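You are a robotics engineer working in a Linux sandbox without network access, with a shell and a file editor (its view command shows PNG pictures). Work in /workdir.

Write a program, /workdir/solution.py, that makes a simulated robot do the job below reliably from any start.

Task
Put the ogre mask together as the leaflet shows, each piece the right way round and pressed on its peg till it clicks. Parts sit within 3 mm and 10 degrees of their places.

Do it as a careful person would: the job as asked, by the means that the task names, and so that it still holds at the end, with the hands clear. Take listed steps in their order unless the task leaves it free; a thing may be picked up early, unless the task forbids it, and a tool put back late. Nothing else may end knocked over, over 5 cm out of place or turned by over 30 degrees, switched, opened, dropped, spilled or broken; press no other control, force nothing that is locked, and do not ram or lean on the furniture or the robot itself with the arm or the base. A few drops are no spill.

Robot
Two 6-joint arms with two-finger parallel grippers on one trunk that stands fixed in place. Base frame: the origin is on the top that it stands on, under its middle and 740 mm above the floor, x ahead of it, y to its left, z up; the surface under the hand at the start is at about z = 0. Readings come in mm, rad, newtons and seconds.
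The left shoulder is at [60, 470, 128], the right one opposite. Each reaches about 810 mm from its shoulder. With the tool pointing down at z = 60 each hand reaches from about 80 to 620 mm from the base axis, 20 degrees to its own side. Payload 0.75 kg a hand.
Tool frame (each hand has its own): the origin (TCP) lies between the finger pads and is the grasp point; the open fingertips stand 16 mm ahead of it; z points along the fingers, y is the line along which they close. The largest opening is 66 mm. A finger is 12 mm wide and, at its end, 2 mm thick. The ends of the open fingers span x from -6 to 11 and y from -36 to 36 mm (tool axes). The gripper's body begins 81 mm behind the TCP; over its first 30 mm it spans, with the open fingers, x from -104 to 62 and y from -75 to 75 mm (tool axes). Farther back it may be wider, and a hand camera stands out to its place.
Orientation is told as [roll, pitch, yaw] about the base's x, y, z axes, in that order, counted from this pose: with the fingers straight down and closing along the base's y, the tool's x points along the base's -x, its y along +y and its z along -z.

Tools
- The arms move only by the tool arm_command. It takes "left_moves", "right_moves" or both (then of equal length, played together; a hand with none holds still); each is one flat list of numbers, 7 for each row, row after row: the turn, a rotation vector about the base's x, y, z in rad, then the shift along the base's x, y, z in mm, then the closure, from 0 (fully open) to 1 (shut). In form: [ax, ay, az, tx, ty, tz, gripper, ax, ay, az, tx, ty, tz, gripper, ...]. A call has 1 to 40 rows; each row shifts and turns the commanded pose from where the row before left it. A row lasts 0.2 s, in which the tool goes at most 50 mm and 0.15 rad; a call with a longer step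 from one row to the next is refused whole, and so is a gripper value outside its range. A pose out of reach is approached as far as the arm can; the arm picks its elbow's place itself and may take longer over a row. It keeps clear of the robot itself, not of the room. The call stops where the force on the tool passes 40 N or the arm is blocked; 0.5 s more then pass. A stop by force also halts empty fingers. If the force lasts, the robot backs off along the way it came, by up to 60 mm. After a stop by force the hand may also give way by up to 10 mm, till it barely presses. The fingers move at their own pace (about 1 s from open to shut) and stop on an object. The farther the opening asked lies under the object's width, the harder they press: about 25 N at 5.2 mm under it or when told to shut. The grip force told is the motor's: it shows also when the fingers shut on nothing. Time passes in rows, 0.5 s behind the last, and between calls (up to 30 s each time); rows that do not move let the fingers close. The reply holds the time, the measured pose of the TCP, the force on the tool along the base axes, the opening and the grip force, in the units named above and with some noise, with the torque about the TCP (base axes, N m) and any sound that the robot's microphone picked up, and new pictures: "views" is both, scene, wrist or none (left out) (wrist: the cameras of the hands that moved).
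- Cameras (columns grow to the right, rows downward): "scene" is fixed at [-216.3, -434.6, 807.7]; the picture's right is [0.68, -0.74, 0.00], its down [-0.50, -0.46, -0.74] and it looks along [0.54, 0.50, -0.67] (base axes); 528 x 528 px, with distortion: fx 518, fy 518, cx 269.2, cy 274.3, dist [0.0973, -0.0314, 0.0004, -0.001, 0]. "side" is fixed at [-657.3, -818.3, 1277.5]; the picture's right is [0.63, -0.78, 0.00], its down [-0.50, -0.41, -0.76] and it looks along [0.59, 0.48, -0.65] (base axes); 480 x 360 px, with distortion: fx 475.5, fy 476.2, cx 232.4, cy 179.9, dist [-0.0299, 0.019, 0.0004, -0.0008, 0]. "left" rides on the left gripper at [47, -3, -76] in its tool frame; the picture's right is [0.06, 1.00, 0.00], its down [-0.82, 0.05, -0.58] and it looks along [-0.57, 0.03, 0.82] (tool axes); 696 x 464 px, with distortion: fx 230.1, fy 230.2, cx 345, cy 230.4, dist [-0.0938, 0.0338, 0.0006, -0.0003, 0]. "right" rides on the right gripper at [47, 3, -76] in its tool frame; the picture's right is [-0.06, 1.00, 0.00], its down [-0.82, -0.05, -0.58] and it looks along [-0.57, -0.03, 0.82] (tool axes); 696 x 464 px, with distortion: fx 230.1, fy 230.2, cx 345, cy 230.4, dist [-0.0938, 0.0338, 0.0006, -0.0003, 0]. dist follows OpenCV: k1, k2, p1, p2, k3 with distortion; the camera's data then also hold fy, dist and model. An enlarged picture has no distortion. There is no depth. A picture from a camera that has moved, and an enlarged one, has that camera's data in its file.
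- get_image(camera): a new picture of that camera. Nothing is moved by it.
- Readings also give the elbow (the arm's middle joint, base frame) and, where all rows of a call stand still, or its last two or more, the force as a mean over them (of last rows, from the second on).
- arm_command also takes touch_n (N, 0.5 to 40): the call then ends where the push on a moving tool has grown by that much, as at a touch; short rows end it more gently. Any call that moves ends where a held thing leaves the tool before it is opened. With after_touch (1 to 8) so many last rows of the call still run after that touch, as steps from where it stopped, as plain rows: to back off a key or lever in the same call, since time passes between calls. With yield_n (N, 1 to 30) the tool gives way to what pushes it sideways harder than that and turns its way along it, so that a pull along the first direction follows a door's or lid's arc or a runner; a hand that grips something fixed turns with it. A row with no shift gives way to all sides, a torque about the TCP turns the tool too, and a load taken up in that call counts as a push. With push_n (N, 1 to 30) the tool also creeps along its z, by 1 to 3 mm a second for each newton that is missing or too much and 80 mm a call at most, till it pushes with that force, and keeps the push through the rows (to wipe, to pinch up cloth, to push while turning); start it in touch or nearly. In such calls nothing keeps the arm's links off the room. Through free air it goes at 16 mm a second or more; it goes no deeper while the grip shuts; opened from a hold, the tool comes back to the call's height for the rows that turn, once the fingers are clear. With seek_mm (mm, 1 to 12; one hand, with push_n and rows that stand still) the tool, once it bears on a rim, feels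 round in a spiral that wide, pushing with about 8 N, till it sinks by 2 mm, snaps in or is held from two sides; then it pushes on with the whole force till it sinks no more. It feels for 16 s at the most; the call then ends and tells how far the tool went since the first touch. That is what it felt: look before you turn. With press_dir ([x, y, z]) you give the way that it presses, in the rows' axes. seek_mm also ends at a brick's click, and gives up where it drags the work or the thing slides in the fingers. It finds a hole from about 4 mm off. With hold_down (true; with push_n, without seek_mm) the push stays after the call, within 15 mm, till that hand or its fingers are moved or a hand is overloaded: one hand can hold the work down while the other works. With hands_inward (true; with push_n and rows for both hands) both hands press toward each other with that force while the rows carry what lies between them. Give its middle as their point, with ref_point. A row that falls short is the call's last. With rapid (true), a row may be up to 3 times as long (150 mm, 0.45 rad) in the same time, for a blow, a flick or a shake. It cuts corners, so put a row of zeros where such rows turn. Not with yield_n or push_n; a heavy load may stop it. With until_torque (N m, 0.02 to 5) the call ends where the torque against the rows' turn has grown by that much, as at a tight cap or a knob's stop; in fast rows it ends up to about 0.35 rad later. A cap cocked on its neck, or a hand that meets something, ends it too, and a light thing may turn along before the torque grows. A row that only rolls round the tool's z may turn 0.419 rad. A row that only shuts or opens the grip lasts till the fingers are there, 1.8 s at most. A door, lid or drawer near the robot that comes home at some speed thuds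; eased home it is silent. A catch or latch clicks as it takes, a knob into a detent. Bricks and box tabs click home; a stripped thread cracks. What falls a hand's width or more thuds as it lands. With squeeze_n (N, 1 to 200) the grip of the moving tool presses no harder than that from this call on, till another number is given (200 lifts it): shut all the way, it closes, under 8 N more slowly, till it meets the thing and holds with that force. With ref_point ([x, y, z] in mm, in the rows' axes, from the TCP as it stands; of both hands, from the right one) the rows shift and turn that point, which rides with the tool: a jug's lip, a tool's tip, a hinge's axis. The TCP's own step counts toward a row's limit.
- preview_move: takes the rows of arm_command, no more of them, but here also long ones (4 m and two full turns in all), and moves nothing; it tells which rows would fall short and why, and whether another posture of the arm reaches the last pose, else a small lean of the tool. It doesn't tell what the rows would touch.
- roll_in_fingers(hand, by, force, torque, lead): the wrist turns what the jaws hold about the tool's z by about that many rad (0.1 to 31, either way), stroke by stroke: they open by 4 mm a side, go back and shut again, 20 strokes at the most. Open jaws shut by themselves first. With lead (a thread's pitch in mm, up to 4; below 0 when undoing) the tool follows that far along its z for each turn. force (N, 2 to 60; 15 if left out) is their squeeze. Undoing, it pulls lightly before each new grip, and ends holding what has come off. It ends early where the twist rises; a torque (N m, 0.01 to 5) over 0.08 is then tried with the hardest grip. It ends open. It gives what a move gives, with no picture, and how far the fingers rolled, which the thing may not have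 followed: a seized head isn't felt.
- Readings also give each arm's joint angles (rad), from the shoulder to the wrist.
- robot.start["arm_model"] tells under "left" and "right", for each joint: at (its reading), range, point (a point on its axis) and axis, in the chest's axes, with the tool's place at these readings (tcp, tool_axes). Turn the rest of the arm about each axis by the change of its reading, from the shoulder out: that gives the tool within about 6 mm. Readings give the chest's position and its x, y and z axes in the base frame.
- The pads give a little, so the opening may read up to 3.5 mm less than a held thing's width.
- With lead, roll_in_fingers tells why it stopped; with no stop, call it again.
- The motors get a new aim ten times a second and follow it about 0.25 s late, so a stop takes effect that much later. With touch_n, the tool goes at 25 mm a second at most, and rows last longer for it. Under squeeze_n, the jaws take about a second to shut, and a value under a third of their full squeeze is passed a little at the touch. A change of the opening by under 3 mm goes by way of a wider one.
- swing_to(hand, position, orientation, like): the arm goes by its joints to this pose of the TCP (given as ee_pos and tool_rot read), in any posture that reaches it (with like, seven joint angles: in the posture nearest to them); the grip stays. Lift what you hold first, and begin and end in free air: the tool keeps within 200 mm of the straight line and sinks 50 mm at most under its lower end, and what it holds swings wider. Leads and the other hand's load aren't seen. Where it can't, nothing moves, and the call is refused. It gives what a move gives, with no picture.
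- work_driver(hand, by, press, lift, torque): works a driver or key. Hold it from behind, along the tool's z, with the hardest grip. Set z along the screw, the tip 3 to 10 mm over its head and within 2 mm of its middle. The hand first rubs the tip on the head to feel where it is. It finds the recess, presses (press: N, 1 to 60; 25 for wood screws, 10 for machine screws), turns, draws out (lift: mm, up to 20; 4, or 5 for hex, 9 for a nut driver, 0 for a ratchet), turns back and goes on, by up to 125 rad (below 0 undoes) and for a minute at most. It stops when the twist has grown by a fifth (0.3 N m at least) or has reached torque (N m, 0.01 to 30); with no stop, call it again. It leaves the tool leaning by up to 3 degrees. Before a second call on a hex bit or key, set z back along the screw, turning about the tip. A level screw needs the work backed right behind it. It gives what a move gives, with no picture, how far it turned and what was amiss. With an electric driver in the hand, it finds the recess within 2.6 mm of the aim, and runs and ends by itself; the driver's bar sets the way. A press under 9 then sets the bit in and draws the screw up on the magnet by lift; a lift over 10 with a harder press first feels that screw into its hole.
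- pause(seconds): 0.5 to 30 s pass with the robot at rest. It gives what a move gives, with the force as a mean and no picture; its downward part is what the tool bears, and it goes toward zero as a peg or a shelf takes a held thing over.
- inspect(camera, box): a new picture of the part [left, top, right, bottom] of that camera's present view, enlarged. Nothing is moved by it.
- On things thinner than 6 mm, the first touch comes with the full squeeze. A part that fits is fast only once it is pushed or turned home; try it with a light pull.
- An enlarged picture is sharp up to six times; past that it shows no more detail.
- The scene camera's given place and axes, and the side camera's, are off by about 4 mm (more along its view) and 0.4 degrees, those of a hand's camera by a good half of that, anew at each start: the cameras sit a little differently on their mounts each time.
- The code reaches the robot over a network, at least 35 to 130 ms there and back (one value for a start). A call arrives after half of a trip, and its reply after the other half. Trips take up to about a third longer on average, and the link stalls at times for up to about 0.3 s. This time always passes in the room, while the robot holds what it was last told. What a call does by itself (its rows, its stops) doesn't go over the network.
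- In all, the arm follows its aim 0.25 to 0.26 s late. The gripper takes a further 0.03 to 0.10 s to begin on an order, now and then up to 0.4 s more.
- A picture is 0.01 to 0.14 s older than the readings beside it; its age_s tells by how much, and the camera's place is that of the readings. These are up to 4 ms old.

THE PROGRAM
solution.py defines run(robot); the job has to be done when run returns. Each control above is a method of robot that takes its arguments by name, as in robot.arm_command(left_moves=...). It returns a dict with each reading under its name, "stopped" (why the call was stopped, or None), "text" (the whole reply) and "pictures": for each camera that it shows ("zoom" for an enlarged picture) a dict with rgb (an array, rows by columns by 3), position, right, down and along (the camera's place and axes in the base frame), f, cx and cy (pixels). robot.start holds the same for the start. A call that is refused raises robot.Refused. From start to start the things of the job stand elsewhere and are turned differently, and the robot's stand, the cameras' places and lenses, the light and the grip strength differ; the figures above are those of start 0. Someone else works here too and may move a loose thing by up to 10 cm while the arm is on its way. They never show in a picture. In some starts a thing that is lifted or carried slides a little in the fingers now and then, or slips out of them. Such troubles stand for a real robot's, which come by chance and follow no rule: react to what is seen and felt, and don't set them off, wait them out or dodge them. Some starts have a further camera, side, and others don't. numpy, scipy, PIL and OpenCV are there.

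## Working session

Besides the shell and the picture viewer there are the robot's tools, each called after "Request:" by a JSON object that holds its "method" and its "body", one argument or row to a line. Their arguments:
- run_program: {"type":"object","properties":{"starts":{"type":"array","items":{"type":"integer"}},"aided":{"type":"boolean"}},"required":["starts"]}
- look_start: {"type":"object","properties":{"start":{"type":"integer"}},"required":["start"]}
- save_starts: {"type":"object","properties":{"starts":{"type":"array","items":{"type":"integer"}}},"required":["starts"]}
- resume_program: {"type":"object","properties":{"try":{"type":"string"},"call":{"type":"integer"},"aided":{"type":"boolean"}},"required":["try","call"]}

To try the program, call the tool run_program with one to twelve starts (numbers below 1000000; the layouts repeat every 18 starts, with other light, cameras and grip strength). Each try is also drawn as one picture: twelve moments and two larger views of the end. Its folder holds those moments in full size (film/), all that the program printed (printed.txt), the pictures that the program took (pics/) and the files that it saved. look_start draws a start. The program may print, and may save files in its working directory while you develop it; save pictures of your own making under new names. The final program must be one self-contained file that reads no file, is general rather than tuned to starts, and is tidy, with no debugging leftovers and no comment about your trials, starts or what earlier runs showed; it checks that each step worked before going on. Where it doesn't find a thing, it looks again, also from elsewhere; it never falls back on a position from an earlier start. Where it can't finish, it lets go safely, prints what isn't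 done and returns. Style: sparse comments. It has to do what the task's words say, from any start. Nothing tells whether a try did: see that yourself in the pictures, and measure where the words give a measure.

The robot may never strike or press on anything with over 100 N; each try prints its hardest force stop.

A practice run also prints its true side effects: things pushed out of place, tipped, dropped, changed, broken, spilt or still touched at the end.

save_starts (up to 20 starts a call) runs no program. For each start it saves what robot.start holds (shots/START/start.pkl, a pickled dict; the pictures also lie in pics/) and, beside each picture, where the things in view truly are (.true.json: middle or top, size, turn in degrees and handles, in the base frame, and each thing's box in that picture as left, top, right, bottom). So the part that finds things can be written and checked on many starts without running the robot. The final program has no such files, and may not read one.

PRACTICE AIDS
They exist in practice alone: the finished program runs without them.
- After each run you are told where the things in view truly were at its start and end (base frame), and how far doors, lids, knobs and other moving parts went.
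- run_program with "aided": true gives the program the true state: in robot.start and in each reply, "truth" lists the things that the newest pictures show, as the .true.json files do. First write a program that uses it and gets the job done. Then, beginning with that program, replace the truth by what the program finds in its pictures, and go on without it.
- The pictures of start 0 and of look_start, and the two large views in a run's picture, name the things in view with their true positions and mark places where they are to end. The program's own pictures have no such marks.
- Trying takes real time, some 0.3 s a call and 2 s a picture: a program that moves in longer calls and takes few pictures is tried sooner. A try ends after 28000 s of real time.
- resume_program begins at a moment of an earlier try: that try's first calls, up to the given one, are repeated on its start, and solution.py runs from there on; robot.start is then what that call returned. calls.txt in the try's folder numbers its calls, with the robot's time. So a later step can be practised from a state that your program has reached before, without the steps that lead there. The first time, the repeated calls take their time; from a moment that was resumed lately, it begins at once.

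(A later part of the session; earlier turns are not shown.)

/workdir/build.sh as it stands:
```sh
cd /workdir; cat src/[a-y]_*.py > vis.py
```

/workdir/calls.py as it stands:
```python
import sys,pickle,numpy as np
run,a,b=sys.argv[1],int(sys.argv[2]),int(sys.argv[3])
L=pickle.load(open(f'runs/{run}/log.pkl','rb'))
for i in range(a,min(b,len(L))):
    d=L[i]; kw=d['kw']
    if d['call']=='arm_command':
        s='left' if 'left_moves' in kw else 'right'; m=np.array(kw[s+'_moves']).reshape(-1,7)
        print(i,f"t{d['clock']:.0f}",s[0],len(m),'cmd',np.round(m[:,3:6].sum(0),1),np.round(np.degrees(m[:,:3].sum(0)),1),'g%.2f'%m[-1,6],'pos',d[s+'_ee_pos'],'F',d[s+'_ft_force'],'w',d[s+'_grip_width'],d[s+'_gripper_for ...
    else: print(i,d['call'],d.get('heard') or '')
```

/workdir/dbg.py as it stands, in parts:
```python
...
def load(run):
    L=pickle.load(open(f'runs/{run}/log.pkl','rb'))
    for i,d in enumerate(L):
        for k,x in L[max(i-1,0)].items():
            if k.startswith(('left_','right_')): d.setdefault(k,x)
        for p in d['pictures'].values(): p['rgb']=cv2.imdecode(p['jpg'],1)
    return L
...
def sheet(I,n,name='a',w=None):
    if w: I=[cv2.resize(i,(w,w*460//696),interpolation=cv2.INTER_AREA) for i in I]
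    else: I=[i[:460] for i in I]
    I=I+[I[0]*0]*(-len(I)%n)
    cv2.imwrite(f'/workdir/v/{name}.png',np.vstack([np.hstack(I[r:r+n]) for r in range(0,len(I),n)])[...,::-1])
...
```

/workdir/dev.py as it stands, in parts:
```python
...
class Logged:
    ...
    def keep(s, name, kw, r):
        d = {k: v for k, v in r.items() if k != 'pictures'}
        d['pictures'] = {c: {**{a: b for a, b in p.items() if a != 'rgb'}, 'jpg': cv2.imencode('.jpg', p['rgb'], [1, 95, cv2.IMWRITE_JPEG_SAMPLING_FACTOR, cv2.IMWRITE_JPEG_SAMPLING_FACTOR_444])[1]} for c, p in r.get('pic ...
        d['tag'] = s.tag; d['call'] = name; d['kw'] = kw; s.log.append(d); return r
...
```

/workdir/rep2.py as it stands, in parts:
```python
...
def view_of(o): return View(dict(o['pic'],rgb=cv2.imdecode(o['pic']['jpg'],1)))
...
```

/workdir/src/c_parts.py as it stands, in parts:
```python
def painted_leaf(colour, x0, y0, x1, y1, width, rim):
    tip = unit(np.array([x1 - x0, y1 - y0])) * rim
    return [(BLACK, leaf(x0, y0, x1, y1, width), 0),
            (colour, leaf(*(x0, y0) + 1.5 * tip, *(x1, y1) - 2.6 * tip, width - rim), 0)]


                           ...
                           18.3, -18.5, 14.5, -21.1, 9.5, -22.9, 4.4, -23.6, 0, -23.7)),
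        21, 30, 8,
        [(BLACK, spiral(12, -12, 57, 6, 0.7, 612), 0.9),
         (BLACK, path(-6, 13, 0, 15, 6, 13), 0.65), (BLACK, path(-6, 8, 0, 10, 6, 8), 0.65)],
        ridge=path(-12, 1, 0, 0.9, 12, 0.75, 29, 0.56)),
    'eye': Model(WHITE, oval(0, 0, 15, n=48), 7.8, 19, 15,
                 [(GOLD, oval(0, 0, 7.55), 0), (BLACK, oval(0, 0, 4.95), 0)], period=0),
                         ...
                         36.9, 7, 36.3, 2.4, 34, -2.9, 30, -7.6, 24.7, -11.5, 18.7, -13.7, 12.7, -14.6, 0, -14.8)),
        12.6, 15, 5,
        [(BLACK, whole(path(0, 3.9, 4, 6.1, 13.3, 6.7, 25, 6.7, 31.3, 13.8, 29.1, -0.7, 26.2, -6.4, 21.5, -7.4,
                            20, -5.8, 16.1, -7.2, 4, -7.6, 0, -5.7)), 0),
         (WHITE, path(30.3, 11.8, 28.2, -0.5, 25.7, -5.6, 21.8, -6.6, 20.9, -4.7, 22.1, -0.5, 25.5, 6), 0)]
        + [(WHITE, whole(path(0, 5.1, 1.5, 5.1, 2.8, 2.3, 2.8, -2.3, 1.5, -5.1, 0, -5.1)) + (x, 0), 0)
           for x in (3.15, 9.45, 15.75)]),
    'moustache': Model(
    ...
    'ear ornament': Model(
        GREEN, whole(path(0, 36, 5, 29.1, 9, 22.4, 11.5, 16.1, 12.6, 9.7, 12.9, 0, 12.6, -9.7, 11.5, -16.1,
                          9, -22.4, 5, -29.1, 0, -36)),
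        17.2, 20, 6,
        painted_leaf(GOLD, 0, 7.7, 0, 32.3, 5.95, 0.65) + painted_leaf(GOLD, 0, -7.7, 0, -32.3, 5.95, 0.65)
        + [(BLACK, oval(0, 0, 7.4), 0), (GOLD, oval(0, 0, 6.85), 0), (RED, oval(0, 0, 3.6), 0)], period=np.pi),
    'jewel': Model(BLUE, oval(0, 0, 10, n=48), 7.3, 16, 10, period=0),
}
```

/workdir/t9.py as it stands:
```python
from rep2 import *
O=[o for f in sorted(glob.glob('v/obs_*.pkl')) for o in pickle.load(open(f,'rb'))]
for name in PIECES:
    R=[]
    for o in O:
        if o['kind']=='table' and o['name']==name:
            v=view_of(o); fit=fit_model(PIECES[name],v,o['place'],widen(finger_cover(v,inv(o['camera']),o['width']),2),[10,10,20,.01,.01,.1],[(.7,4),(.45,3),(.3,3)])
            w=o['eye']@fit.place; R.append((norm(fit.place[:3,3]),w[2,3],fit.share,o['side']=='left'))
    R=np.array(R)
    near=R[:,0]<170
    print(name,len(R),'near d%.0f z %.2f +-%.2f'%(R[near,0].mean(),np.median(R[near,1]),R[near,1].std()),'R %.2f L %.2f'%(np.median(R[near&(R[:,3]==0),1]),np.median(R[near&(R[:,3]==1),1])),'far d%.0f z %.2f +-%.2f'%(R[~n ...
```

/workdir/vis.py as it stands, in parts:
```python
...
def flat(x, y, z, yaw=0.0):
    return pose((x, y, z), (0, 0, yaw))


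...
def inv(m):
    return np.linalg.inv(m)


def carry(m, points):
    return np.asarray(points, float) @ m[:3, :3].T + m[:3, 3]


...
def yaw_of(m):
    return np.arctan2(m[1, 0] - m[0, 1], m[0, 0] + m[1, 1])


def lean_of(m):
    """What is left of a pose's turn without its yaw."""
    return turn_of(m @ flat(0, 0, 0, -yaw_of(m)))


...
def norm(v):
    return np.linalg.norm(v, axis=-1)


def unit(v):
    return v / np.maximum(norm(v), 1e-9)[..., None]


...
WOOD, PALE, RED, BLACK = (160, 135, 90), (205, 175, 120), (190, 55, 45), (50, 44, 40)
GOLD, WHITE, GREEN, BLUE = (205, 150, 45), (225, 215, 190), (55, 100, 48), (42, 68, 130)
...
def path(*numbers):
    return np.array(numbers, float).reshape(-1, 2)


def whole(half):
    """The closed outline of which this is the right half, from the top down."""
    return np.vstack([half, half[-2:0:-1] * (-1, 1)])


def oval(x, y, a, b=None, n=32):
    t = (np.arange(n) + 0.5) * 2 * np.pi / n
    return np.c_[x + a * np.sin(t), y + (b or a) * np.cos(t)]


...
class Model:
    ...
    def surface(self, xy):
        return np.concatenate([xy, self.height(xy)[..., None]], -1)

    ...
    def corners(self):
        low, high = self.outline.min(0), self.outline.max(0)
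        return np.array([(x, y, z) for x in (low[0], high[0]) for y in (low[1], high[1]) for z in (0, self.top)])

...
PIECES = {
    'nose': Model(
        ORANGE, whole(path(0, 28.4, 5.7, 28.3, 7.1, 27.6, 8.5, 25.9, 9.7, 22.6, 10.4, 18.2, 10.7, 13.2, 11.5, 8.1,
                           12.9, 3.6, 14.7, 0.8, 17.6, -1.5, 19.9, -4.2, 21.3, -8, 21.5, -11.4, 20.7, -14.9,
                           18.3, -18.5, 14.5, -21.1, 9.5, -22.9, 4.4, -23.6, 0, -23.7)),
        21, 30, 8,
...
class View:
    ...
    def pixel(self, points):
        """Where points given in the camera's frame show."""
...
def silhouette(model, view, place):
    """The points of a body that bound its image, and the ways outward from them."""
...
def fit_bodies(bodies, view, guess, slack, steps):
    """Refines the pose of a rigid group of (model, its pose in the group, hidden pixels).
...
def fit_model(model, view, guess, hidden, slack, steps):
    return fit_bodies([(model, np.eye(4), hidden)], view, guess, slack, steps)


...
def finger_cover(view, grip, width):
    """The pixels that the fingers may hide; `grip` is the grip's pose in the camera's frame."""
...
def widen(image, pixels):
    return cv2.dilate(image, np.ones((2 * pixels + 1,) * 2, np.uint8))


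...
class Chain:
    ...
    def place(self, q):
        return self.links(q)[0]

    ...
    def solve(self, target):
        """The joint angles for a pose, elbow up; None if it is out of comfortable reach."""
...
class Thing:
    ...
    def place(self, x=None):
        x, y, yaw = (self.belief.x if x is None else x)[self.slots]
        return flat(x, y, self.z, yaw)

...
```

```bash
cd /workdir && cat > m1.py <<'E'
# linear refinement of the piece models from on-table observations
from rep2 import *
O=[o for f in sorted(glob.glob('v/obs_*.pkl')) for o in pickle.load(open(f,'rb'))]
def rows(model,v,place,hidden,step):
    out=[]
    for kind,way in enumerate([find_marks,find_outline]):
        if kind==0 and not model.marks: continue
        f=way(model,v,place,hidden,step,3); p,n=f[:,:3],f[:,3:6]
        seen=carry(place,p+f[:,6:7]*n); pl=unit(np.cross(seen,np.cross(n,(0,0,1))@place[:3,:3].T))
        a=pl@place[:3,:3]; err=(carry(place,p)*pl).sum(1); x,y,z=p.T
        mk=kind==0; ol=kind==1
        J=np.c_[mk*a[:,0]*x/100, mk*a[:,1]*y/100, mk*a[:,1], mk*a[:,2], mk*a[:,2]*y/20, ol*(a*n).sum(1)*(z<1), ol*(a*n).sum(1)*(z>=1), ol*a[:,2]*(z>=1)]
        out.append(np.c_[a,np.cross(p,a),J,err,f[:,7],0*x+kind,p,f[:,6]])
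    return np.vstack(out)
LAB='msx% msy% moy mz mzslope foot upper upz'.split()
for name in (sys.argv[1:] or PIECES):
    m=PIECES[name]; S=[]
    for o in O:
        if o['kind']=='table' and o['name']==name:
            v=view_of(o); h=widen(finger_cover(v,inv(o['camera']),o['width']),2)
            w=o['eye']@o['place']
            # slide along the ray down to the table
            e=o['eye'][:3,3]; c=carry(w,(0,0,m.top*.7)); c=e+(c-e)*(m.top*.7-e[2])/(c[2]-e[2])
            g=inv(o['eye'])@flat(c[0],c[1],0,yaw_of(w))
            d=norm(g[:3,3]); st=.25 if d<200 else .4
            fit=fit_model(m,v,g,h,[5,5,.02,1e-4,1e-4,.1],[(.7,4),(.45,3),(st,3)])
            S.append((rows(m,v,fit.place,h,st),d,st))
    th=np.zeros(8); ps=[np.zeros(6) for s in S]
    for it in range(12):
        H=np.diag(1/np.array([3,3,.5,2,1,.5,.5,2])**2.); b=H@th; keep=[]
        for (R,d,st),p in zip(S,ps):
            r=R[:,14]+R[:,:6]@p+R[:,6:14]@th; w=R[:,15]/(1+(r/(st*1.3))**2)**2/(3*st)**2
            P=np.diag(1/np.array([50,50,.7+d/400,.004,.004,1])**2)
            A=R[:,:6].T@(R[:,:6]*w[:,None])+P; B=R[:,:6].T@(R[:,6:14]*w[:,None]); ga=R[:,:6].T@(w*r)+P@p
            H+=R[:,6:14].T@(R[:,6:14]*w[:,None])-B.T@np.linalg.solve(A,B); b+=R[:,6:14].T@(w*r)-B.T@np.linalg.solve(A,ga); keep.append((A,B,ga))
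        dt=-np.linalg.solve(H,b); th+=dt
        ps=[p-np.linalg.solve(A,ga+B@dt) for p,(A,B,ga) in zip(ps,keep)]
    sd=np.sqrt(np.diag(np.linalg.inv(H)))
    r0=np.concatenate([abs(R[:,14])[R[:,15]>.5] for R,d,st in S if d<200]); r1=np.concatenate([abs(R[:,14]+R[:,:6]@p+R[:,6:14]@th)[R[:,15]>.5] for (R,d,st),p in zip(S,ps) if d<200])
    print(name,len(S),'med res %.3f -> %.3f'%(np.median(r0),np.median(r1)),' '.join(f'{l} {t:.2f}({s:.2f})' for l,t,s in zip(LAB,th,sd)),'z %.2f'%np.mean([p[2] for p in ps]))
E
time python3 m1.py
```

```text
nose 13 med res 0.180 -> 0.123 msx% 0.27(0.69) msy% -0.32(0.52) moy 0.10(0.07) mz 0.36(0.43) mzslope 0.58(0.32) foot -0.06(0.14) upper 0.04(0.11) upz 0.69(0.50) z 0.28
eye 28 med res 0.132 -> 0.072 msx% 0.08(0.79) msy% 0.28(0.77) moy 0.04(0.05) mz 0.03(0.33) mzslope -0.05(0.40) foot -0.01(0.10) upper 0.28(0.07) upz -1.12(0.39) z 0.04
diadem 18 med res 0.126 -> 0.093 msx% -0.21(0.15) msy% 0.21(0.26) moy -0.05(0.03) mz 0.02(0.22) mzslope -0.15(0.07) foot -0.10(0.08) upper 0.09(0.04) upz -0.24(0.25) z -0.14
eyebrow 28 med res 0.104 -> 0.066 msx% -0.78(0.49) msy% -3.99(2.40) moy 0.22(0.19) mz 1.00(0.41) mzslope -0.20(0.40) foot -0.23(0.09) upper 0.04(0.04) upz 0.41(0.37) z 0.01
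mouth 16 med res 0.129 -> 0.074 msx% -1.08(0.25) msy% -0.46(0.41) moy -0.15(0.03) mz -0.32(0.40) mzslope 0.16(0.20) foot -0.01(0.09) upper 0.14(0.04) upz -0.84(0.38) z -0.00
moustache 18 med res 0.116 -> 0.097 msx% -0.46(0.24) msy% -1.07(0.43) moy -0.07(0.03) mz 0.47(0.32) mzslope 0.40(0.37) foot -0.20(0.09) upper -0.10(0.04) upz 0.74(0.31) z 0.19
ear ornament 30 med res 0.237 -> 0.088 msx% -5.24(0.41) msy% -1.68(0.32) moy 0.03(0.06) mz -0.16(0.30) mzslope 0.00(0.08) foot -0.37(0.09) upper -0.15(0.05) upz -0.72(0.33) z -0.03
jewel 13 med res 0.088 -> 0.055 msx% 0.00(3.00) msy% 0.00(3.00) moy 0.00(0.50) mz 0.00(2.00) mzslope 0.00(1.00) foot -0.20(0.14) upper 0.03(0.11) upz -0.45(0.59) z 0.01
real	0m9.103s
user	0m8.960s
sys	0m0.454s
```

```bash
cd /workdir && python3 - <<'E'
import re
s=open('src/c_parts.py').read()
s=s.replace("ridge=path(-12, 1, 0, 0.9, 12, 0.75, 29, 0.56))","ridge=path(-12, 1, 0, 0.92, 12, 0.785, 29, 0.6))").replace("        21, 30, 8,\n","        21.4, 30, 8,\n")
s=s.replace("oval(0, 0, 15, n=48), 7.8, 19, 15,","oval(0, 0, 15.05, n=48), 7.2, 19, 15,")
s=s.replace("oval(0, 0, 10, n=48), 7.3, 16, 10,","oval(0, 0, 9.95, n=48), 6.7, 16, 10,")
s=s.replace("""        GREEN, whole(path(0, 36, 5, 29.1, 9, 22.4, 11.5, 16.1, 12.6, 9.7, 12.9, 0, 12.6, -9.7, 11.5, -16.1,
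                          9, -22.4, 5, -29.1, 0, -36)),
        17.2, 20, 6,
        painted_leaf(GOLD, 0, 7.7, 0, 32.3, 5.95, 0.65) + painted_leaf(GOLD, 0, -7.7, 0, -32.3, 5.95, 0.65)
        + [(BLACK, oval(0, 0, 7.4), 0), (GOLD, oval(0, 0, 6.85), 0), (RED, oval(0, 0, 3.6), 0)], period=np.pi),""",
"""        GREEN, whole(path(0, 35.8, 4.8, 29, 8.7, 22.3, 11.2, 16, 12.3, 9.7, 12.7, 0, 12.3, -9.7, 11.2, -16,
                          8.7, -22.3, 4.8, -29, 0, -35.8)),
        16.5, 20, 6,
        painted_leaf(GOLD, 0, 7.55, 0, 31.8, 5.6, 0.6) + painted_leaf(GOLD, 0, -7.55, 0, -31.8, 5.6, 0.6)
        + [(BLACK, oval(0, 0, 7.15), 0), (GOLD, oval(0, 0, 6.6), 0), (RED, oval(0, 0, 3.5), 0)], period=np.pi),""")
s=s.replace("""[(BLACK, whole(path(0, 3.9, 4, 6.1, 13.3, 6.7, 25, 6.7, 31.3, 13.8, 29.1, -0.7, 26.2, -6.4, 21.5, -7.4,
                            20, -5.8, 16.1, -7.2, 4, -7.6, 0, -5.7)), 0),
         (WHITE, path(30.3, 11.8, 28.2, -0.5, 25.7, -5.6, 21.8, -6.6, 20.9, -4.7, 22.1, -0.5, 25.5, 6), 0)]
        + [(WHITE, whole(path(0, 5.1, 1.5, 5.1, 2.8, 2.3, 2.8, -2.3, 1.5, -5.1, 0, -5.1)) + (x, 0), 0)
           for x in (3.15, 9.45, 15.75)]),""",
"""[(BLACK, whole(path(0, 3.7, 4, 5.9, 13.2, 6.5, 24.7, 6.5, 31, 13.6, 28.8, -0.85, 25.9, -6.5, 21.3, -7.5,
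                            19.8, -5.9, 15.9, -7.3, 4, -7.7, 0, -5.8)), 0),
         (WHITE, path(30, 11.6, 27.9, -0.65, 25.4, -5.7, 21.6, -6.7, 20.7, -4.8, 21.9, -0.65, 25.2, 5.8), 0)]
        + [(WHITE, whole(path(0, 5.1, 1.5, 5.1, 2.8, 2.3, 2.8, -2.3, 1.5, -5.1, 0, -5.1)) + (x, -0.15), 0)
           for x in (3.1, 9.35, 15.6)]),""").replace("12.6, 15, 5,\n","12.1, 14.8, 5,\n")
open('src/c_parts.py','w').write(s)
E
bash build.sh; python3 m1.py; python3 t9.py
cat > m2.py <<'E'
from rep2 import *
O=[o for f in sorted(glob.glob('v/obs_*.pkl')) for o in pickle.load(open(f,'rb'))]
I=[]
for name,kind,k in [a.split(',') for a in sys.argv[1:]]:
    o=[o for o in O if o['kind']==kind and o['name'].startswith(name) and norm(o['place'][:3,3])<200][int(k)]
    m=PIECES[o['name']]; v=view_of(o); h=widen(finger_cover(v,inv(o['camera']),o['width']),2)
    fit=fit_model(m,v,o['place'],h,[10,10,20,.01,.01,.1],[(.7,4),(.45,3),(.3,3)])
    u=v.pixel(carry(fit.place,m.corners())); c=(u.min(0)+u.max(0))/2; r=max(np.ptp(u[:,0])/696,np.ptp(u[:,1])/460)*1.05
    im=np.clip(v.rgb,0,255).astype(np.uint8); M=np.array([[1/r,0,348-c[0]/r],[0,1/r,230-c[1]/r]]); im=cv2.warpAffine(im,M,(696,460),flags=cv2.INTER_CUBIC)
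    P=([m.surface(m.edges[None,:,:2])[0]] if len(m.edges) else [])+[silhouette(m,v,fit.place)[0]]
    for p in v.pixel(carry(fit.place,np.vstack(P)))@M[:,:2].T+M[:,2]: cv2.circle(im,tuple(np.round(p*16).astype(int)),18,(0,255,255),-1,cv2.LINE_AA,4)
    I.append(im)
sheet(I,2)
E
python3 m2.py ear,table,0 ear,held,5 nose,table,1 nose,held,3
```

```text
nose 13 med res 0.185 -> 0.137 msx% 0.19(0.69) msy% -0.40(0.53) moy 0.17(0.07) mz -0.00(0.44) mzslope -0.05(0.33) foot -0.07(0.14) upper -0.07(0.11) upz 0.66(0.51) z 0.22
eye 28 med res 0.127 -> 0.074 msx% 0.15(0.79) msy% 0.33(0.77) moy 0.03(0.05) mz 0.06(0.33) mzslope -0.04(0.40) foot -0.05(0.10) upper 0.28(0.07) upz -0.80(0.39) z 0.04
diadem 18 med res 0.126 -> 0.093 msx% -0.21(0.15) msy% 0.21(0.26) moy -0.05(0.03) mz 0.02(0.22) mzslope -0.15(0.07) foot -0.10(0.08) upper 0.09(0.04) upz -0.24(0.25) z -0.14
eyebrow 28 med res 0.104 -> 0.066 msx% -0.78(0.49) msy% -3.99(2.40) moy 0.22(0.19) mz 1.00(0.41) mzslope -0.20(0.40) foot -0.23(0.09) upper 0.04(0.04) upz 0.41(0.37) z 0.01
mouth 16 med res 0.117 -> 0.078 msx% 0.05(0.25) msy% 0.16(0.42) moy -0.01(0.03) mz -0.16(0.39) mzslope 0.12(0.19) foot -0.01(0.09) upper 0.15(0.04) upz -0.50(0.38) z 0.01
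moustache 18 med res 0.116 -> 0.097 msx% -0.46(0.24) msy% -1.07(0.43) moy -0.07(0.03) mz 0.47(0.32) mzslope 0.40(0.37) foot -0.20(0.09) upper -0.10(0.04) upz 0.74(0.31) z 0.19
ear ornament 30 med res 0.120 -> 0.092 msx% -1.07(0.43) msy% -0.27(0.31) moy -0.01(0.06) mz -0.04(0.29) mzslope 0.02(0.08) foot -0.25(0.09) upper 0.12(0.05) upz -0.30(0.32) z -0.03
jewel 13 med res 0.065 -> 0.053 msx% 0.00(3.00) msy% 0.00(3.00) moy 0.00(0.50) mz 0.00(2.00) mzslope 0.00(1.00) foot -0.14(0.14) upper 0.10(0.11) upz -0.15(0.59) z 0.01
nose 13 near d131 z 1.15 +-1.01 R 1.37 L 1.04 far d396 z -0.04 +-1.37 share 0.94
eye 28 near d131 z 0.34 +-1.10 R 0.10 L 0.63 far d389 z -0.41 +-1.03 share 0.91
diadem 18 near d132 z -0.06 +-0.92 R -0.29 L -0.04 far d395 z -0.09 +-0.77 share 0.97
eyebrow 28 near d133 z -0.39 +-1.06 R -0.74 L -0.33 far d395 z -0.54 +-1.36 share 0.84
mouth 16 near d132 z 0.37 +-0.85 R -0.24 L 0.51 far d386 z 0.22 +-0.92 share 0.99
moustache 18 near d134 z 0.24 +-0.90 R 0.03 L 0.61 far d412 z 0.08 +-1.24 share 0.76
ear ornament 30 near d136 z -0.50 +-1.12 R -0.28 L -0.74 far d399 z -1.58 +-1.26 share 0.91
jewel 13 near d129 z -0.01 +-0.70 R 0.25 L -0.60 far d377 z -3.05 +-1.59 share 0.98
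```

View /workdir/v/a.png

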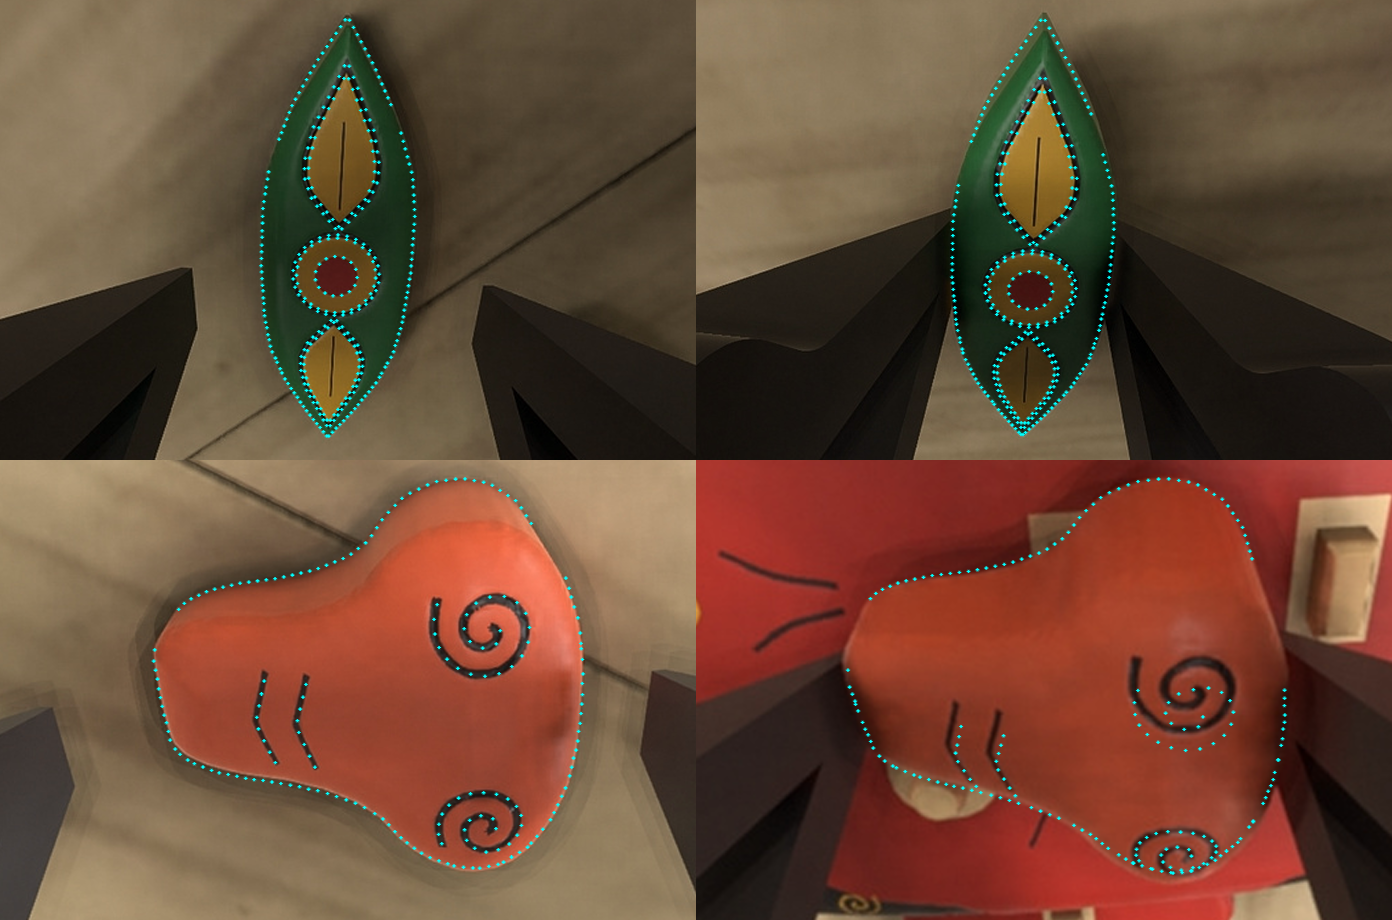

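```bash
cd /workdir && cat > m3.py <<'E'
from rep2 import *
O=[o for f in sorted(glob.glob('v/obs_*.pkl')) for o in pickle.load(open(f,'rb'))]
for o in O:
    if o['kind']=='held' and o['name'].startswith(sys.argv[1]):
        g=inv(o['camera']@o['place']); m=PIECES[o['name']]; v=view_of(o); h=finger_cover(v,inv(o['camera']),o['width'])
        hold=inv(g)
        f=fit_bodies([(m,hold,h)],v,inv(o['camera']),[3,1,3,.03,.2,.05],[(.8,5),(.5,4),(.5,4),(.3,3),(.3,3)]); g2=inv(o['camera']@f.place@hold)
        F=lambda g: np.r_[g[:3,3],np.degrees(np.r_[lean_of(g)[:2],yaw_of(g)])].round(1)
        print(o['run'],o['i'],o['side'][0],'%.2f'%o['share'],F(g),'%.2f'%f.share,F(g2),o['width'])
E
python3 m3.py nose; python3 m3.py jewel
```

```text
018_start1 60 r 0.97 [ -1.6   2.5   5.7   0.7   0.4 179.8] 0.86 [ -1.6   2.7   5.9   0.8   0.4 179.6] 51.3
018_start1 63 r 0.75 [ -1.9   2.7   5.    0.7   0.7 180. ] 0.73 [  -1.8    2.7    5.2    0.8    0.6 -180. ] 51.3
018_start1 68 r 0.78 [ -1.8   2.7   5.7   0.8   0.9 180. ] 0.69 [ -1.6   2.8   6.3   1.2   1.1 179.8] 51.3
018_start1 80 r 0.60 [ -1.8   2.8   6.1   0.8  14.3 179.7] 0.67 [  -1.8    2.8    5.5    1.3    7.8 -179.9] 51.3
018_start1 96 r 0.60 [  -1.9    2.7    4.5    0.7    3.1 -179. ] 0.74 [  -2.1    2.7    4.7    0.9    7.2 -179.7] 51.3
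019_start0 52 r 0.99 [   0.2    2.3    4.6   -0.4   -0.1 -179.8] 0.94 [  0.2   2.6   4.9   0.3  -0.3 180. ] 50.9
019_start0 55 r 0.71 [  0.1   2.3   5.   -0.3   0.5 179.9] 0.69 [  0.1   2.4   5.2  -0.2   0.5 179.7] 50.9
019_start0 59 r 0.79 [  0.1   2.4   5.   -0.2   0.5 179.7] 0.71 [  0.2   2.5   5.4   0.3   0.5 179.6] 50.9
019_start2 49 l 0.99 [ -0.4   2.6   3.6   0.1   1.4 180. ] 0.95 [ -0.4   2.8   4.    0.6   1.3 179.9] 51.2
019_start2 53 l 0.90 [ -0.5   2.6   3.5   0.1   1.4 179.8] 0.86 [ -0.4   2.7   3.8   0.3   1.4 179.8] 51.2
019_start2 75 r 0.89 [  1.    2.7   5.4  -0.2  -0.  179.9] 0.89 [   1.1    2.9    5.9    0.2   -0.2 -179.9] 51.1
019_start2 78 r 0.76 [  0.9   2.7   5.6  -0.2   0.4 179.8] 0.71 [  1.    2.8   5.6  -0.2   0.3 179.6] 51.1
019_start2 83 r 0.78 [  1.1   2.7   6.   -0.2   0.4 179.9] 0.68 [  1.2   2.7   6.3  -0.2   0.4 179.8] 51.1
019_start2 93 r 0.75 [  1.2   2.7   6.2  -0.2   0.5 179.8] 0.69 [  1.3   2.7   6.8   0.    0.6 179.8] 51.1
019_start2 107 r 0.77 [  1.2   2.6   6.2  -0.2   0.4 179.8] 0.72 [  1.3   2.7   6.9   0.    0.6 179.9] 51.1
019_start2 121 r 0.76 [  1.2   2.6   6.2  -0.2   0.4 179.8] 0.69 [  1.3   2.7   6.6  -0.    0.4 179.7] 51.1
019_start2 136 r 0.78 [  1.2   2.7   6.3  -0.2   0.5 179.7] 0.72 [  1.3   2.8   6.8   0.2   0.6 179.8] 51.1
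019_start2 153 r 0.77 [  1.2   2.6   6.2  -0.1   0.4 179.8] 0.69 [  1.3   2.7   6.6  -0.1   0.4 179.7] 51.1
019_start3 55 l 0.96 [-2.   2.5  4.5  0.2 -0.6 -0.1] 0.92 [-2.1  2.7  4.9  0.6 -0.6 -0.1] 51.0
019_start3 59 l 0.93 [-2.   2.6  4.5  0.3 -0.5 -0. ] 0.88 [-2.2  2.7  5.5  0.8 -0.7 -0. ] 51.0
019_start3 79 r 0.94 [ -2.9   2.7   5.    0.1   0.3 179.7] 0.90 [ -3.    2.9   5.5   0.5   0.2 179.9] 51.3
019_start3 82 r 0.79 [ -3.3   2.8   4.5   0.1   0.5 179.6] 0.76 [ -3.3   2.9   4.5   0.1   0.5 179.6] 51.3
019_start3 87 r 0.80 [ -3.1   2.7   5.    0.1   0.5 179.5] 0.74 [ -3.    2.8   5.6   0.2   0.5 179.7] 51.3
019_start3 103 r 0.75 [ -3.    2.6   5.2   0.    0.8 179.7] 0.69 [ -3.    2.7   5.6  -0.    0.9 179.7] 51.3
019_start4 53 l 0.94 [ 0.3  2.7  4.5  0.9 -0.3 -0.3] 0.87 [ 0.2  2.9  4.9  1.2 -0.3 -0.2] 51.2
019_start4 57 l 0.96 [ 0.3  2.8  4.6  1.  -0.3 -0.4] 0.96 [ 0.1  3.   5.3  1.6 -0.3 -0.4] 51.2
019_start4 78 r 0.99 [  -0.9    2.7    4.6   -0.     1.2 -179.9] 0.95 [  -1.     3.     4.8    0.6    1.  -179.8] 51.0
019_start4 81 r 0.76 [ -1.5   2.8   3.8  -0.    1.4 179.9] 0.73 [ -1.4   2.8   3.9  -0.    1.2 179.9] 51.0
019_start4 86 r 0.81 [ -1.3   2.7   4.6  -0.    1.6 180. ] 0.72 [ -1.2   2.9   5.4   0.4   1.8 180. ] 51.0
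019_start4 96 r 0.76 [ -1.2   2.7   4.8   0.    2.9 180. ] 0.67 [ -1.3   2.9   4.9   0.5   3.1 179.8] 51.0
019_start4 111 r 0.71 [  -1.4    2.7    4.4    0.1    4.7 -179.9] 0.66 [ -1.5   2.9   4.4   0.6   4.8 179.9] 51.0
019_start4 127 r 0.74 [ -1.5   2.8   4.3   0.2   5.  180. ] 0.67 [ -1.5   2.9   4.4   0.7   4.9 179.9] 51.0
019_start4 141 r 0.74 [ -1.7   2.8   3.8   0.3   7.3 179.9] 0.66 [ -1.7   2.9   4.    0.7   7.4 179.7] 51.0
019_start4 157 r 0.72 [ -1.8   2.8   3.7   0.4   7.9 179.9] 0.67 [ -1.7   2.9   4.    0.7   7.8 179.8] 51.0
018_start1 694 l 0.94 [ -1.8   1.1   3.2  -0.5  -1.4 -30.3] 0.97 [ -2.    1.1   3.3  -0.6  -1.5 -30.3] 18.7
018_start1 698 l 0.81 [ -2.    1.1   3.6  -0.5  -1.3 -30.3] 0.86 [ -2.    1.    3.2  -0.8  -1.8 -30.3] 18.7
018_start1 718 r 0.57 [  1.2  -0.4   5.2   0.3   0.2 154.2] 0.58 [  0.7  -0.    4.    1.2   2.1 154.2] 18.9
018_start1 721 r 1.00 [  0.9  -0.4   5.2   0.3   0.3 154.2] 1.00 [  0.7  -0.3   4.6   1.    1.5 154.3] 18.9
018_start1 727 r 0.89 [  0.7  -0.4   4.9   0.4   0.4 154.3] 0.89 [  0.4  -0.1   4.    1.1   2.  154.3] 18.9
019_start2 1083 l 0.92 [ -0.6   0.4   3.9  -0.1   0.1 -29.9] 0.97 [ -0.6   0.4   3.9  -0.4  -0.2 -29.8] 18.9
019_start2 1087 l 0.84 [ -0.7   0.5   4.4   0.    0.4 -29.8] 0.90 [ -0.7   0.5   4.3  -0.4  -0.4 -29.8] 18.9
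019_start2 1110 r 0.62 [  0.3   0.3   2.4  -5.7 -12.2 154.1] 0.63 [ -0.    0.6   1.5  -3.4  -7.5 154.2] 18.7
019_start2 1113 r 0.93 [  0.    0.4   1.9  -5.4 -11.7 154.2] 0.93 [ -0.2   0.5   1.1  -4.   -8.4 154.3] 18.7
019_start2 1118 r 0.91 [ -0.2   0.3   1.1  -5.  -10.8 154.1] 1.00 [ -0.5   0.5   0.2  -3.4  -7.5 154.1] 18.7
019_start3 781 l 0.94 [ -0.8   1.5   3.9   0.2  -0.4 -59.8] 1.00 [ -1.2   1.6   4.4   1.2   0.1 -59.8] 18.4
019_start3 785 l 0.91 [ -1.2   1.7   4.6   0.6  -0.2 -59.8] 0.94 [ -1.3   1.7   4.7   0.2  -0.5 -59.9] 18.4
019_start3 805 r 0.55 [  1.   -0.4   2.4   0.    0.4 154.2] 0.56 [  0.6  -0.1   1.4   0.7   1.9 154.2] 19.0
019_start3 808 r 0.77 [  0.9  -0.4   2.5   0.    0.4 154.2] 0.78 [  0.7  -0.3   2.    0.5   1.4 154.2] 19.0
019_start3 812 r 0.83 [  0.7  -0.4   2.2   0.1   0.5 154.2] 0.83 [  0.3  -0.1   1.3   0.7   1.8 154.2] 19.0
019_start4 797 l 0.94 [ -0.2   0.1   3.    0.2   0.  -60.2] 1.00 [ -0.3   0.2   3.1  -0.   -0.2 -60.2] 19.1
019_start4 801 l 0.99 [ -0.3   0.2   3.5   0.5   0.2 -60.2] 0.99 [ -0.3   0.2   3.4  -0.2  -0.2 -60.2] 19.1
019_start4 820 r 0.61 [  0.6  -0.1   3.    6.1  13.2 154.3] 0.61 [  0.7  -0.1   2.9   5.3  11.5 154.4] 19.1
019_start4 823 r 0.96 [  1.1  -0.3   3.7   6.1  13.2 154.4] 0.99 [  1.4  -0.4   3.9   5.   11.  154.5] 19.1
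019_start4 828 r 0.89 [  1.1  -0.2   3.9   6.   13.1 154.4] 0.86 [  0.9  -0.2   3.5   5.2  11.4 154.5] 19.1
019_start4 854 r 0.93 [  1.5  -0.3   3.4   6.   13.1 154.4] 0.93 [  0.8   0.1   2.3   5.9  12.9 154.4] 19.1
019_start4 858 r 0.92 [  1.4  -0.5   3.2   6.   13.  154.5] 0.97 [  1.   -0.4   2.6   5.4  11.7 154.6] 19.1
019_start4 863 r 0.94 [  1.1  -0.5   3.    6.   12.9 154.6] 0.99 [  0.6  -0.2   2.2   5.7  12.5 154.6] 19.1
```

```bash
cd /workdir && grep -l seek_mm *.py runs/*/solution.py; grep -l push_n *.py runs/*/solution.py; grep -l squeeze_n *.py runs/*/solution.py; grep -h "push_home\|heard\|press\|offset" runs/019_start3/trace.txt | cut -c1-150
```

```text
e8.py
e9.py
k9.py
runs/014_start1/solution.py
runs/015_start1/solution.py
runs/015_start4/solution.py
 100  push_home R <234.6 -128.1 30.0 | 0.0 0.0 -95.1> -> 8.43 [12] clicks 0 <-0.4 1.1 8.4 | 0.4 1.1 0.3>
 122  ** right None heard=snap 
 123  push_home R <234.7 -127.9 30.0 | 0.0 0.0 -95.1> -> 0.34 [19] clicks 1 <1.9 -0.4 0.2 | 0.1 1.2 -0.1>
 126  offset R nose <0.0 0.0 0.0 | 0.0 0.0 0.0> -> (0.99 0.00) [0] fit(0.87,169)<-0.1 -0.2 1.0 | -0.1 0.2 -0.0>
 180  push_home R <257.1 -165.6 30.0 | 0.0 0.0 -95.1> -> 7.52 [9] clicks 1 <-1.4 1.0 7.5 | 0.8 1.8 -0.2>
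 193  ** right None heard=snap 
 194  push_home R <257.1 -165.9 30.0 | 0.0 0.0 -95.1> -> 0.69 [10] clicks 2 <1.6 -0.0 0.6 | 0.1 0.0 0.1>
 197  offset R eye <34.1 26.0 0.0 | 0.0 0.0 0.0> -> (0.56 0.01) [0] fit(0.98,129)<-0.0 0.1 0.6 | -0.4 -0.5 0.1>
 254  ** right None heard=snap 
 255  push_home R <263.1 -98.0 30.0 | 0.0 0.0 -95.1> -> 0.41 [11] clicks 3 <1.9 0.4 0.4 | 0.6 1.5 -0.2>
 258  offset R eye <-34.1 26.0 0.0 | 0.0 0.0 0.0> -> (0.80 0.01) [0] fit(0.79,104)<0.1 -0.1 0.8 | -0.3 -0.7 0.1>
 342  push_home R <322.0 -137.7 30.0 | 0.0 0.0 -95.1> -> 7.19 [8] clicks 3 <-1.8 -1.1 7.2 | 0.7 0.9 0.2>
 354  ** right None heard=snap 
 355  push_home R <321.7 -138.1 30.0 | 0.0 0.0 -95.3> -> 0.32 [9] clicks 4 <2.5 0.7 0.4 | 0.8 1.4 -0.6>
 358  offset R diadem <0.0 87.9 0.0 | 0.0 0.0 0.0> -> (0.80 0.02) [0] fit(0.99,720)<0.2 0.3 0.7 | -0.6 -0.8 -0.4>
 409  push_home R <287.0 -171.8 30.0 | 0.0 0.0 -95.6> -> 6.65 [8] clicks 4 <-1.1 0.3 6.5 | 0.9 1.6 0.1>
 426  ** right None heard=snap 
 427  push_home R <287.1 -171.8 30.0 | 0.0 0.0 -95.5> -> -0.42 [14] clicks 5 <3.3 -0.8 -0.4 | 1.1 2.7 -0.5>
 430  offset R eyebrow <36.0 57.0 0.0 | 0.0 0.0 0.0> -> (0.39 0.01) [0] fit(0.95,168)<0.1 0.2 -0.3 | -0.5 -0.0 -0.6>
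 488  ** right None heard=snap 
 489  push_home R <292.2 -102.3 30.0 | 0.0 0.0 -96.7> -> -1.32 [11] clicks 6 <1.6 0.1 -1.3 | 0.4 1.2 -0.2>
 492  offset R eyebrow <-36.0 57.0 0.0 | 0.0 0.0 0.0> -> (0.39 0.01) [0] fit(0.81,140)<-0.0 -0.2 -0.3 | -0.5 -0.3 -0.5>
 565  ** right None heard=snap 
 566  push_home R <159.1 -123.5 30.0 | 0.0 0.0 -96.6> -> -0.18 [24] clicks 7 <1.6 -0.1 -0.2 | 0.2 1.9 -0.1>
 569  offset R mouth <0.0 -72.1 0.0 | 0.0 0.0 0.0> -> (0.19 0.02) [0] fit(0.97,414)<-0.0 0.2 -0.0 | 0.6 -0.8 0.0>
 638  ** right None heard=snap 
 639  push_home R <192.4 -127.3 30.0 | 0.0 0.0 -96.4> -> -0.42 [20] clicks 8 <1.5 0.6 -0.3 | 0.1 1.1 -0.0>
 642  offset R moustache <0.0 -38.0 0.0 | 0.0 0.0 0.0> -> (0.88 0.02) [0] fit(0.88,382)<-0.1 -0.0 0.9 | -0.0 0.9 -0.2>
 703  ** right None heard=snap 
 704  push_home R <228.2 -222.9 14.4 | 0.0 0.0 -96.2> -> -2.24 [14] clicks 9 <4.7 -2.6 -2.3 | 0.8 1.6 -0.6>
 711  offset R ear ornament <89.8 8.0 -15.6 | 0.0 0.0 0.0> -> (3.32 0.10) [0] fit(0.96,94)<2.6 -2.0 -0.1 | -1.8 -4.4 3.3>
 765  ** right None heard=snap 
 766  push_home R <248.1 -51.4 14.4 | 0.0 0.0 -98.0> -> -2.08 [11] clicks 10 <2.4 -0.9 -2.1 | 0.3 0.7 0.1>
 769  offset R ear ornament <-89.8 8.0 -15.6 | 0.0 0.0 0.0> -> (1.90 0.00) [0] fit(0.98,338)<-0.3 0.3 -1.9 | 0.1 -0.1 -0.0>
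 825  ** right None heard=snap 
 826  push_home R <316.4 -154.6 45.0 | 0.0 0.0 -97.3> -> -2.63 [13] clicks 11 <3.0 -0.9 -2.6 | 0.6 0.8 -0.1>
 829  offset R jewel <0.0 90.9 15.0 | 0.0 0.0 0.0> -> None [0] fit(0.00,0)<0.0 0.0 0.0 | 0.0 -0.0 0.0>
```

```bash
cd /workdir && python3 calls.py 019_start3 82 125 | cut -c1-170; head -c 1500 runs/019_start3/calls.txt
```

```text
82 inspect 
83 t129 r 4 cmd [ -0.2  -0.3 -32.4] [-1.1  0.8 -0.2] g1.00 pos [233.1, -115.2, 76.9] F [-0.4, -1.1, 1.8] w 51.3 32.6  
84 t130 r 3 cmd [-1.  -0.2 -8. ] [-0.3  0.4  0.4] g1.00 pos [232.9, -115.9, 68.7] F [0.2, -0.3, 2.2] w 51.3 32.9  
85 t131 r 2 cmd [-0.4  0.1 -2.9] [ 0.4 -0.1 -0.1] g1.00 pos [232.4, -115.3, 66.8] F [0.7, 2.6, 4.0] w 51.3 32.6  
86 t132 r 2 cmd [ 0.5 -0.7 -2.5] [ 0.1 -0.3  0.1] g1.00 pos [231.8, -116.0, 62.9] F [1.2, 4.5, 3.1] w 51.3 33.0  
87 inspect 
88 t134 r 2 cmd [ 1.1 -1.   1.3] [-0.5 -0.2  0.2] g1.00 pos [232.9, -118.1, 62.7] F [-0.7, -2.6, -1.1] w 51.3 33.1  
89 t134 r 2 cmd [-0.6  3.2  0.2] [ 0.9  0.2 -0.3] g1.00 pos [232.8, -116.7, 62.8] F [-0.1, -2.5, 1.5] w 51.3 33.4  
90 t136 r 2 cmd [-0.4  0.9  0. ] [ 0.3  0.1 -0.2] g1.00 pos [231.8, -115.5, 62.5] F [-0.7, -1.0, 1.7] w 51.3 32.7  
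91 t136 r 2 cmd [ 0.6 -0.3 -0. ] [-0.1 -0.2  0.1] g1.00 pos [231.8, -115.5, 62.5] F [-0.7, 1.1, 1.9] w 51.3 32.8  
92 t137 r 2 cmd [ 0.6 -0.3  0. ] [-0.1 -0.2  0.1] g1.00 pos [231.7, -115.6, 62.4] F [0.3, 0.7, 1.2] w 51.3 32.9  
93 t138 r 2 cmd [ 0.6 -0.3  0. ] [-0.1 -0.2  0.1] g1.00 pos [233.0, -116.1, 62.5] F [-1.2, -2.5, 1.3] w 51.3 32.8  
94 t139 r 2 cmd [-1.2  0.6 -0. ] [ 0.2  0.4 -0.2] g1.00 pos [233.1, -115.9, 62.4] F [1.0, 0.0, 1.9] w 51.3 33.6  
95 t140 r 2 cmd [-1.  -0.3 -0.1] [-0.1  0.3 -0.1] g1.00 pos [231.2, -114.9, 62.6] F [0.0, 1.8, 1.5] w 51.3 33.3  
96 t141 r 2 cmd [ 1.1 -1.  -0. ] [-0.3 -0.3  0.2] g1.00 pos [232.0, -115.4, 62.2] F [1.3, 2.0, 1.0] w 51.3 32.7  
97 t142 r 2 cmd [-0.1 -1.1 -3.3] [ 0.2 -0.2  0.4] g1.00 pos [233.5, -115.4, 61.5] F [1.9, 3.0, 3.5] w 51.3 32.6  
98 t143 r 2 cmd [-1.3 -0.6 -1.8] [0.1 0.2 0.2] g1.00 pos [233.2, -115.8, 60.4] F [3.3, 3.6, 9.6] w 51.3 32.8  
99 t144 r 2 cmd [ 0.4 -0.1  0. ] [-0.  -0.1 -0. ] g1.00 pos [233.2, -115.6, 60.4] F [2.6, 4.3, 8.3] w 51.3 32.4  
100 t146 r 4 cmd [ 2.5  4.4 25.9] [ 1.6 -0.9 -0.1] g1.00 pos [232.3, -116.4, 73.5] F [-0.5, -0.7, -6.4] w 51.3 32.4  
101 t147 r 3 cmd [ -0.6   0.1 -13.4] [-2.2  1.3 -0.6] g1.00 pos [232.6, -115.2, 68.2] F [-4.0, -8.4, -1.7] w 51.3 32.9  
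102 t148 r 2 cmd [-1.7 -3.6 -6.2] [-0.2  0.1  0. ] g1.00 pos [232.1, -115.8, 65.1] F [2.4, 3.9, 2.5] w 51.3 33.0  
103 inspect 
104 t149 r 2 cmd [ 0.4 -1.6 -2.7] [-0.1 -0.3  0.2] g1.00 pos [232.7, -117.2, 63.4] F [0.3, 0.9, 1.5] w 51.3 32.7  
105 t150 r 2 cmd [-0.8  1.8  0.1] [ 0.5  0.2 -0.2] g1.00 pos [232.4, -117.1, 63.0] F [-0.4, -1.9, 2.0] w 51.3 33.3  
106 t151 r 2 cmd [0.1 1.4 0.1] [ 0.4 -0.  -0.1] g1.00 pos [232.6, -114.3, 62.8] F [1.5, 2.8, 4.3] w 51.3 32.8  
107 t152 r 2 cmd [-0.2 -2.3 -0.1] [-0.7  0.   0.7] g1.00 pos [231.8, -116.5, 61.2] F [1.3, 0.8, 0.2] w 51.3 32.9  
108 t153 r 2 cmd [1.4 2.8 3.3] [ 0.4 -0.2 -0.1] g1.00 pos [231.4, -117.2, 62.0] F [-3.0, -8.6, -2.1] w 51.3 32.6  
109 t154 r 2 cmd [1.4 2.3 0.2] [ 0.7 -0.4  0. ] g1.00 pos [232.4, -115.1, 62.7] F [-2.1, -3.6, 0.7] w 51.3 32.8  
110 t155 r 2 cmd [-0.4 -1.4 -0.1] [-0.4  0.1  0.1] g1.00 pos [233.0, -114.7, 62.9] F [-1.0, -2.3, 0.2] w 51.3 32.9  
111 t156 r 2 cmd [-0.5 -1.  -0.1] [-0.3  0.2 -0.3] g1.00 pos [232.9, -116.2, 62.9] F [-1.2, -5.3, -1.3] w 51.3 32.5  
112 t157 r 2 cmd [-0.6  0.3 -0. ] [0.1 0.2 0.3] g1.00 pos [232.9, -116.1, 62.9] F [0.1, 0.1, 0.8] w 51.3 33.0  
113 t158 r 2 cmd [-0.6  0.3  0. ] [ 0.1  0.2 -0.1] g1.00 pos [231.3, -115.3, 62.6] F [-0.8, -1.8, -0.2] w 51.3 32.3  
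114 t159 r 2 cmd [ 1.1 -0.5  0. ] [-0.1 -0.3 -0.1] g1.00 pos [232.0, -115.6, 62.8] F [-1.7, -3.9, -0.9] w 51.3 33.1  
115 t160 r 2 cmd [-0.6 -2.3 -4.2] [-0.1 -0.1 -0.3] g1.00 pos [233.8, -115.9, 62.1] F [2.1, 3.0, 3.3] w 51.3 33.3  
116 t161 r 2 cmd [-1.4  0.1 -1.7] [0.3 0.3 0.4] g1.00 pos [232.9, -116.2, 60.9] F [0.8, 2.0, 4.1] w 51.3 33.0  
117 t162 r 2 cmd [-0.6  0.3 -1.7] [ 0.4  0.1 -0.1] g1.00 pos [232.5, -117.3, 57.9] F [2.8, 3.3, 2.9] w 51.3 32.6  
118 t163 r 2 cmd [ 0.  -0.2 -1.8] [ 0.2 -0.1 -0. ] g1.00 pos [232.3, -117.4, 57.0] F [2.0, 2.1, 3.2] w 51.3 32.3  
119 t164 r 2 cmd [-0.  -0.1 -1.7] [ 0.2 -0.1 -0. ] g1.00 pos [232.3, -117.7, 55.4] F [1.3, 0.9, 4.4] w 51.3 32.5  
120 t165 r 2 cmd [-0.4 -0.7 -1.4] [-0.2  0.1 -0. ] g1.00 pos [232.4, -117.6, 53.8] F [3.8, 4.1, 4.1] w 51.3 32.5  
121 t166 r 2 cmd [-0.4 -0.7 -1.4] [-0.2  0.1 -0. ] g1.00 pos [231.8, -118.0, 52.6] F [1.7, 2.3, 1.4] w 51.3 33.2 snap 
122 t167 r 2 cmd [0.6 1.3 0.1] [ 0.4 -0.2 -0. ] g1.00 pos [231.7, -117.9, 52.5] F [1.5, -0.8, 4.8] w 51.3 32.9  
123 t168 r 1 cmd [0. 0. 0.] [-0.  0. -0.] g0.16 pos [231.2, -117.7, 52.0] F [-0.4, -3.3, 3.1] w 55.2 0.0  
124 t170 r 8 cmd [ 1.3  2.2 60.3] [ 1.5 -0.8 -0.2] g0.16 pos [231.3, -117.5, 100.7] F [0.7, -0.4, -6.1] w 55.2 0.0  
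1 2.2 s arm_command
2 2.2 s inspect
3 5.5 s arm_command
4 5.6 s inspect
5 8.5 s arm_command
6 8.6 s get_image
7 15.9 s arm_command
8 16.0 s get_image
9 17.2 s inspect
10 24.1 s arm_command
11 24.2 s inspect
12 28.1 s arm_command
13 28.2 s inspect
14 31.4 s arm_command
15 35.4 s arm_command
16 35.5 s get_image
17 36.7 s inspect
18 40.4 s arm_command
19 40.5 s inspect
20 47.1 s arm_command
21 48.1 s arm_command
22 48.2 s inspect
23 53.3 s arm_command
24 53.3 s get_image
25 54.9 s inspect
26 55.5 s inspect
27 56.5 s inspect
28 57.1 s inspect
29 58.1 s inspect
30 58.9 s inspect
31 59.6 s inspect
32 60.9 s inspect
33 61.5 s inspect
34 62.6 s inspect
35 64.6 s arm_command
36 64.7 s get_image
37 66.0 s inspect
38 68.8 s arm_command
39 68.8 s get_image
40 69.5 s inspect
41 70.2 s inspect
42 72.4 s inspect
43 76.8 s arm_command
44 76.8 s get_image
45 78.3 s inspect
46 83.0 s arm_command
47 83.0 s get_image
48 85.0 s arm_command
49 85.1 s inspect
50 86.8 s arm_command
51 88.0 s arm_command
52 88.9 s arm_command
53 90.6 s arm_command
54 92.0 s arm_command
55 92.1 s inspect
56 93.4 s arm_command
57 95.0 s arm_command
58 96.2 s arm_command
59 96.3 s inspect
60 98.0 s arm_command
61 98.9 s arm_command
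62 99.9 s arm_command
63 100.9 s arm_command
64 101.9 s arm_command
65 102.9 s arm_command
66 104.7 s arm_command
67 106.2 s arm_command
68 109.2 s arm_command
69 113.4 s arm_command
70 114.4 s arm_command
71 114.5 s get_image
72 116.4 s arm_command
73 116.5 s inspect
74 118.2 s arm_command
7
```

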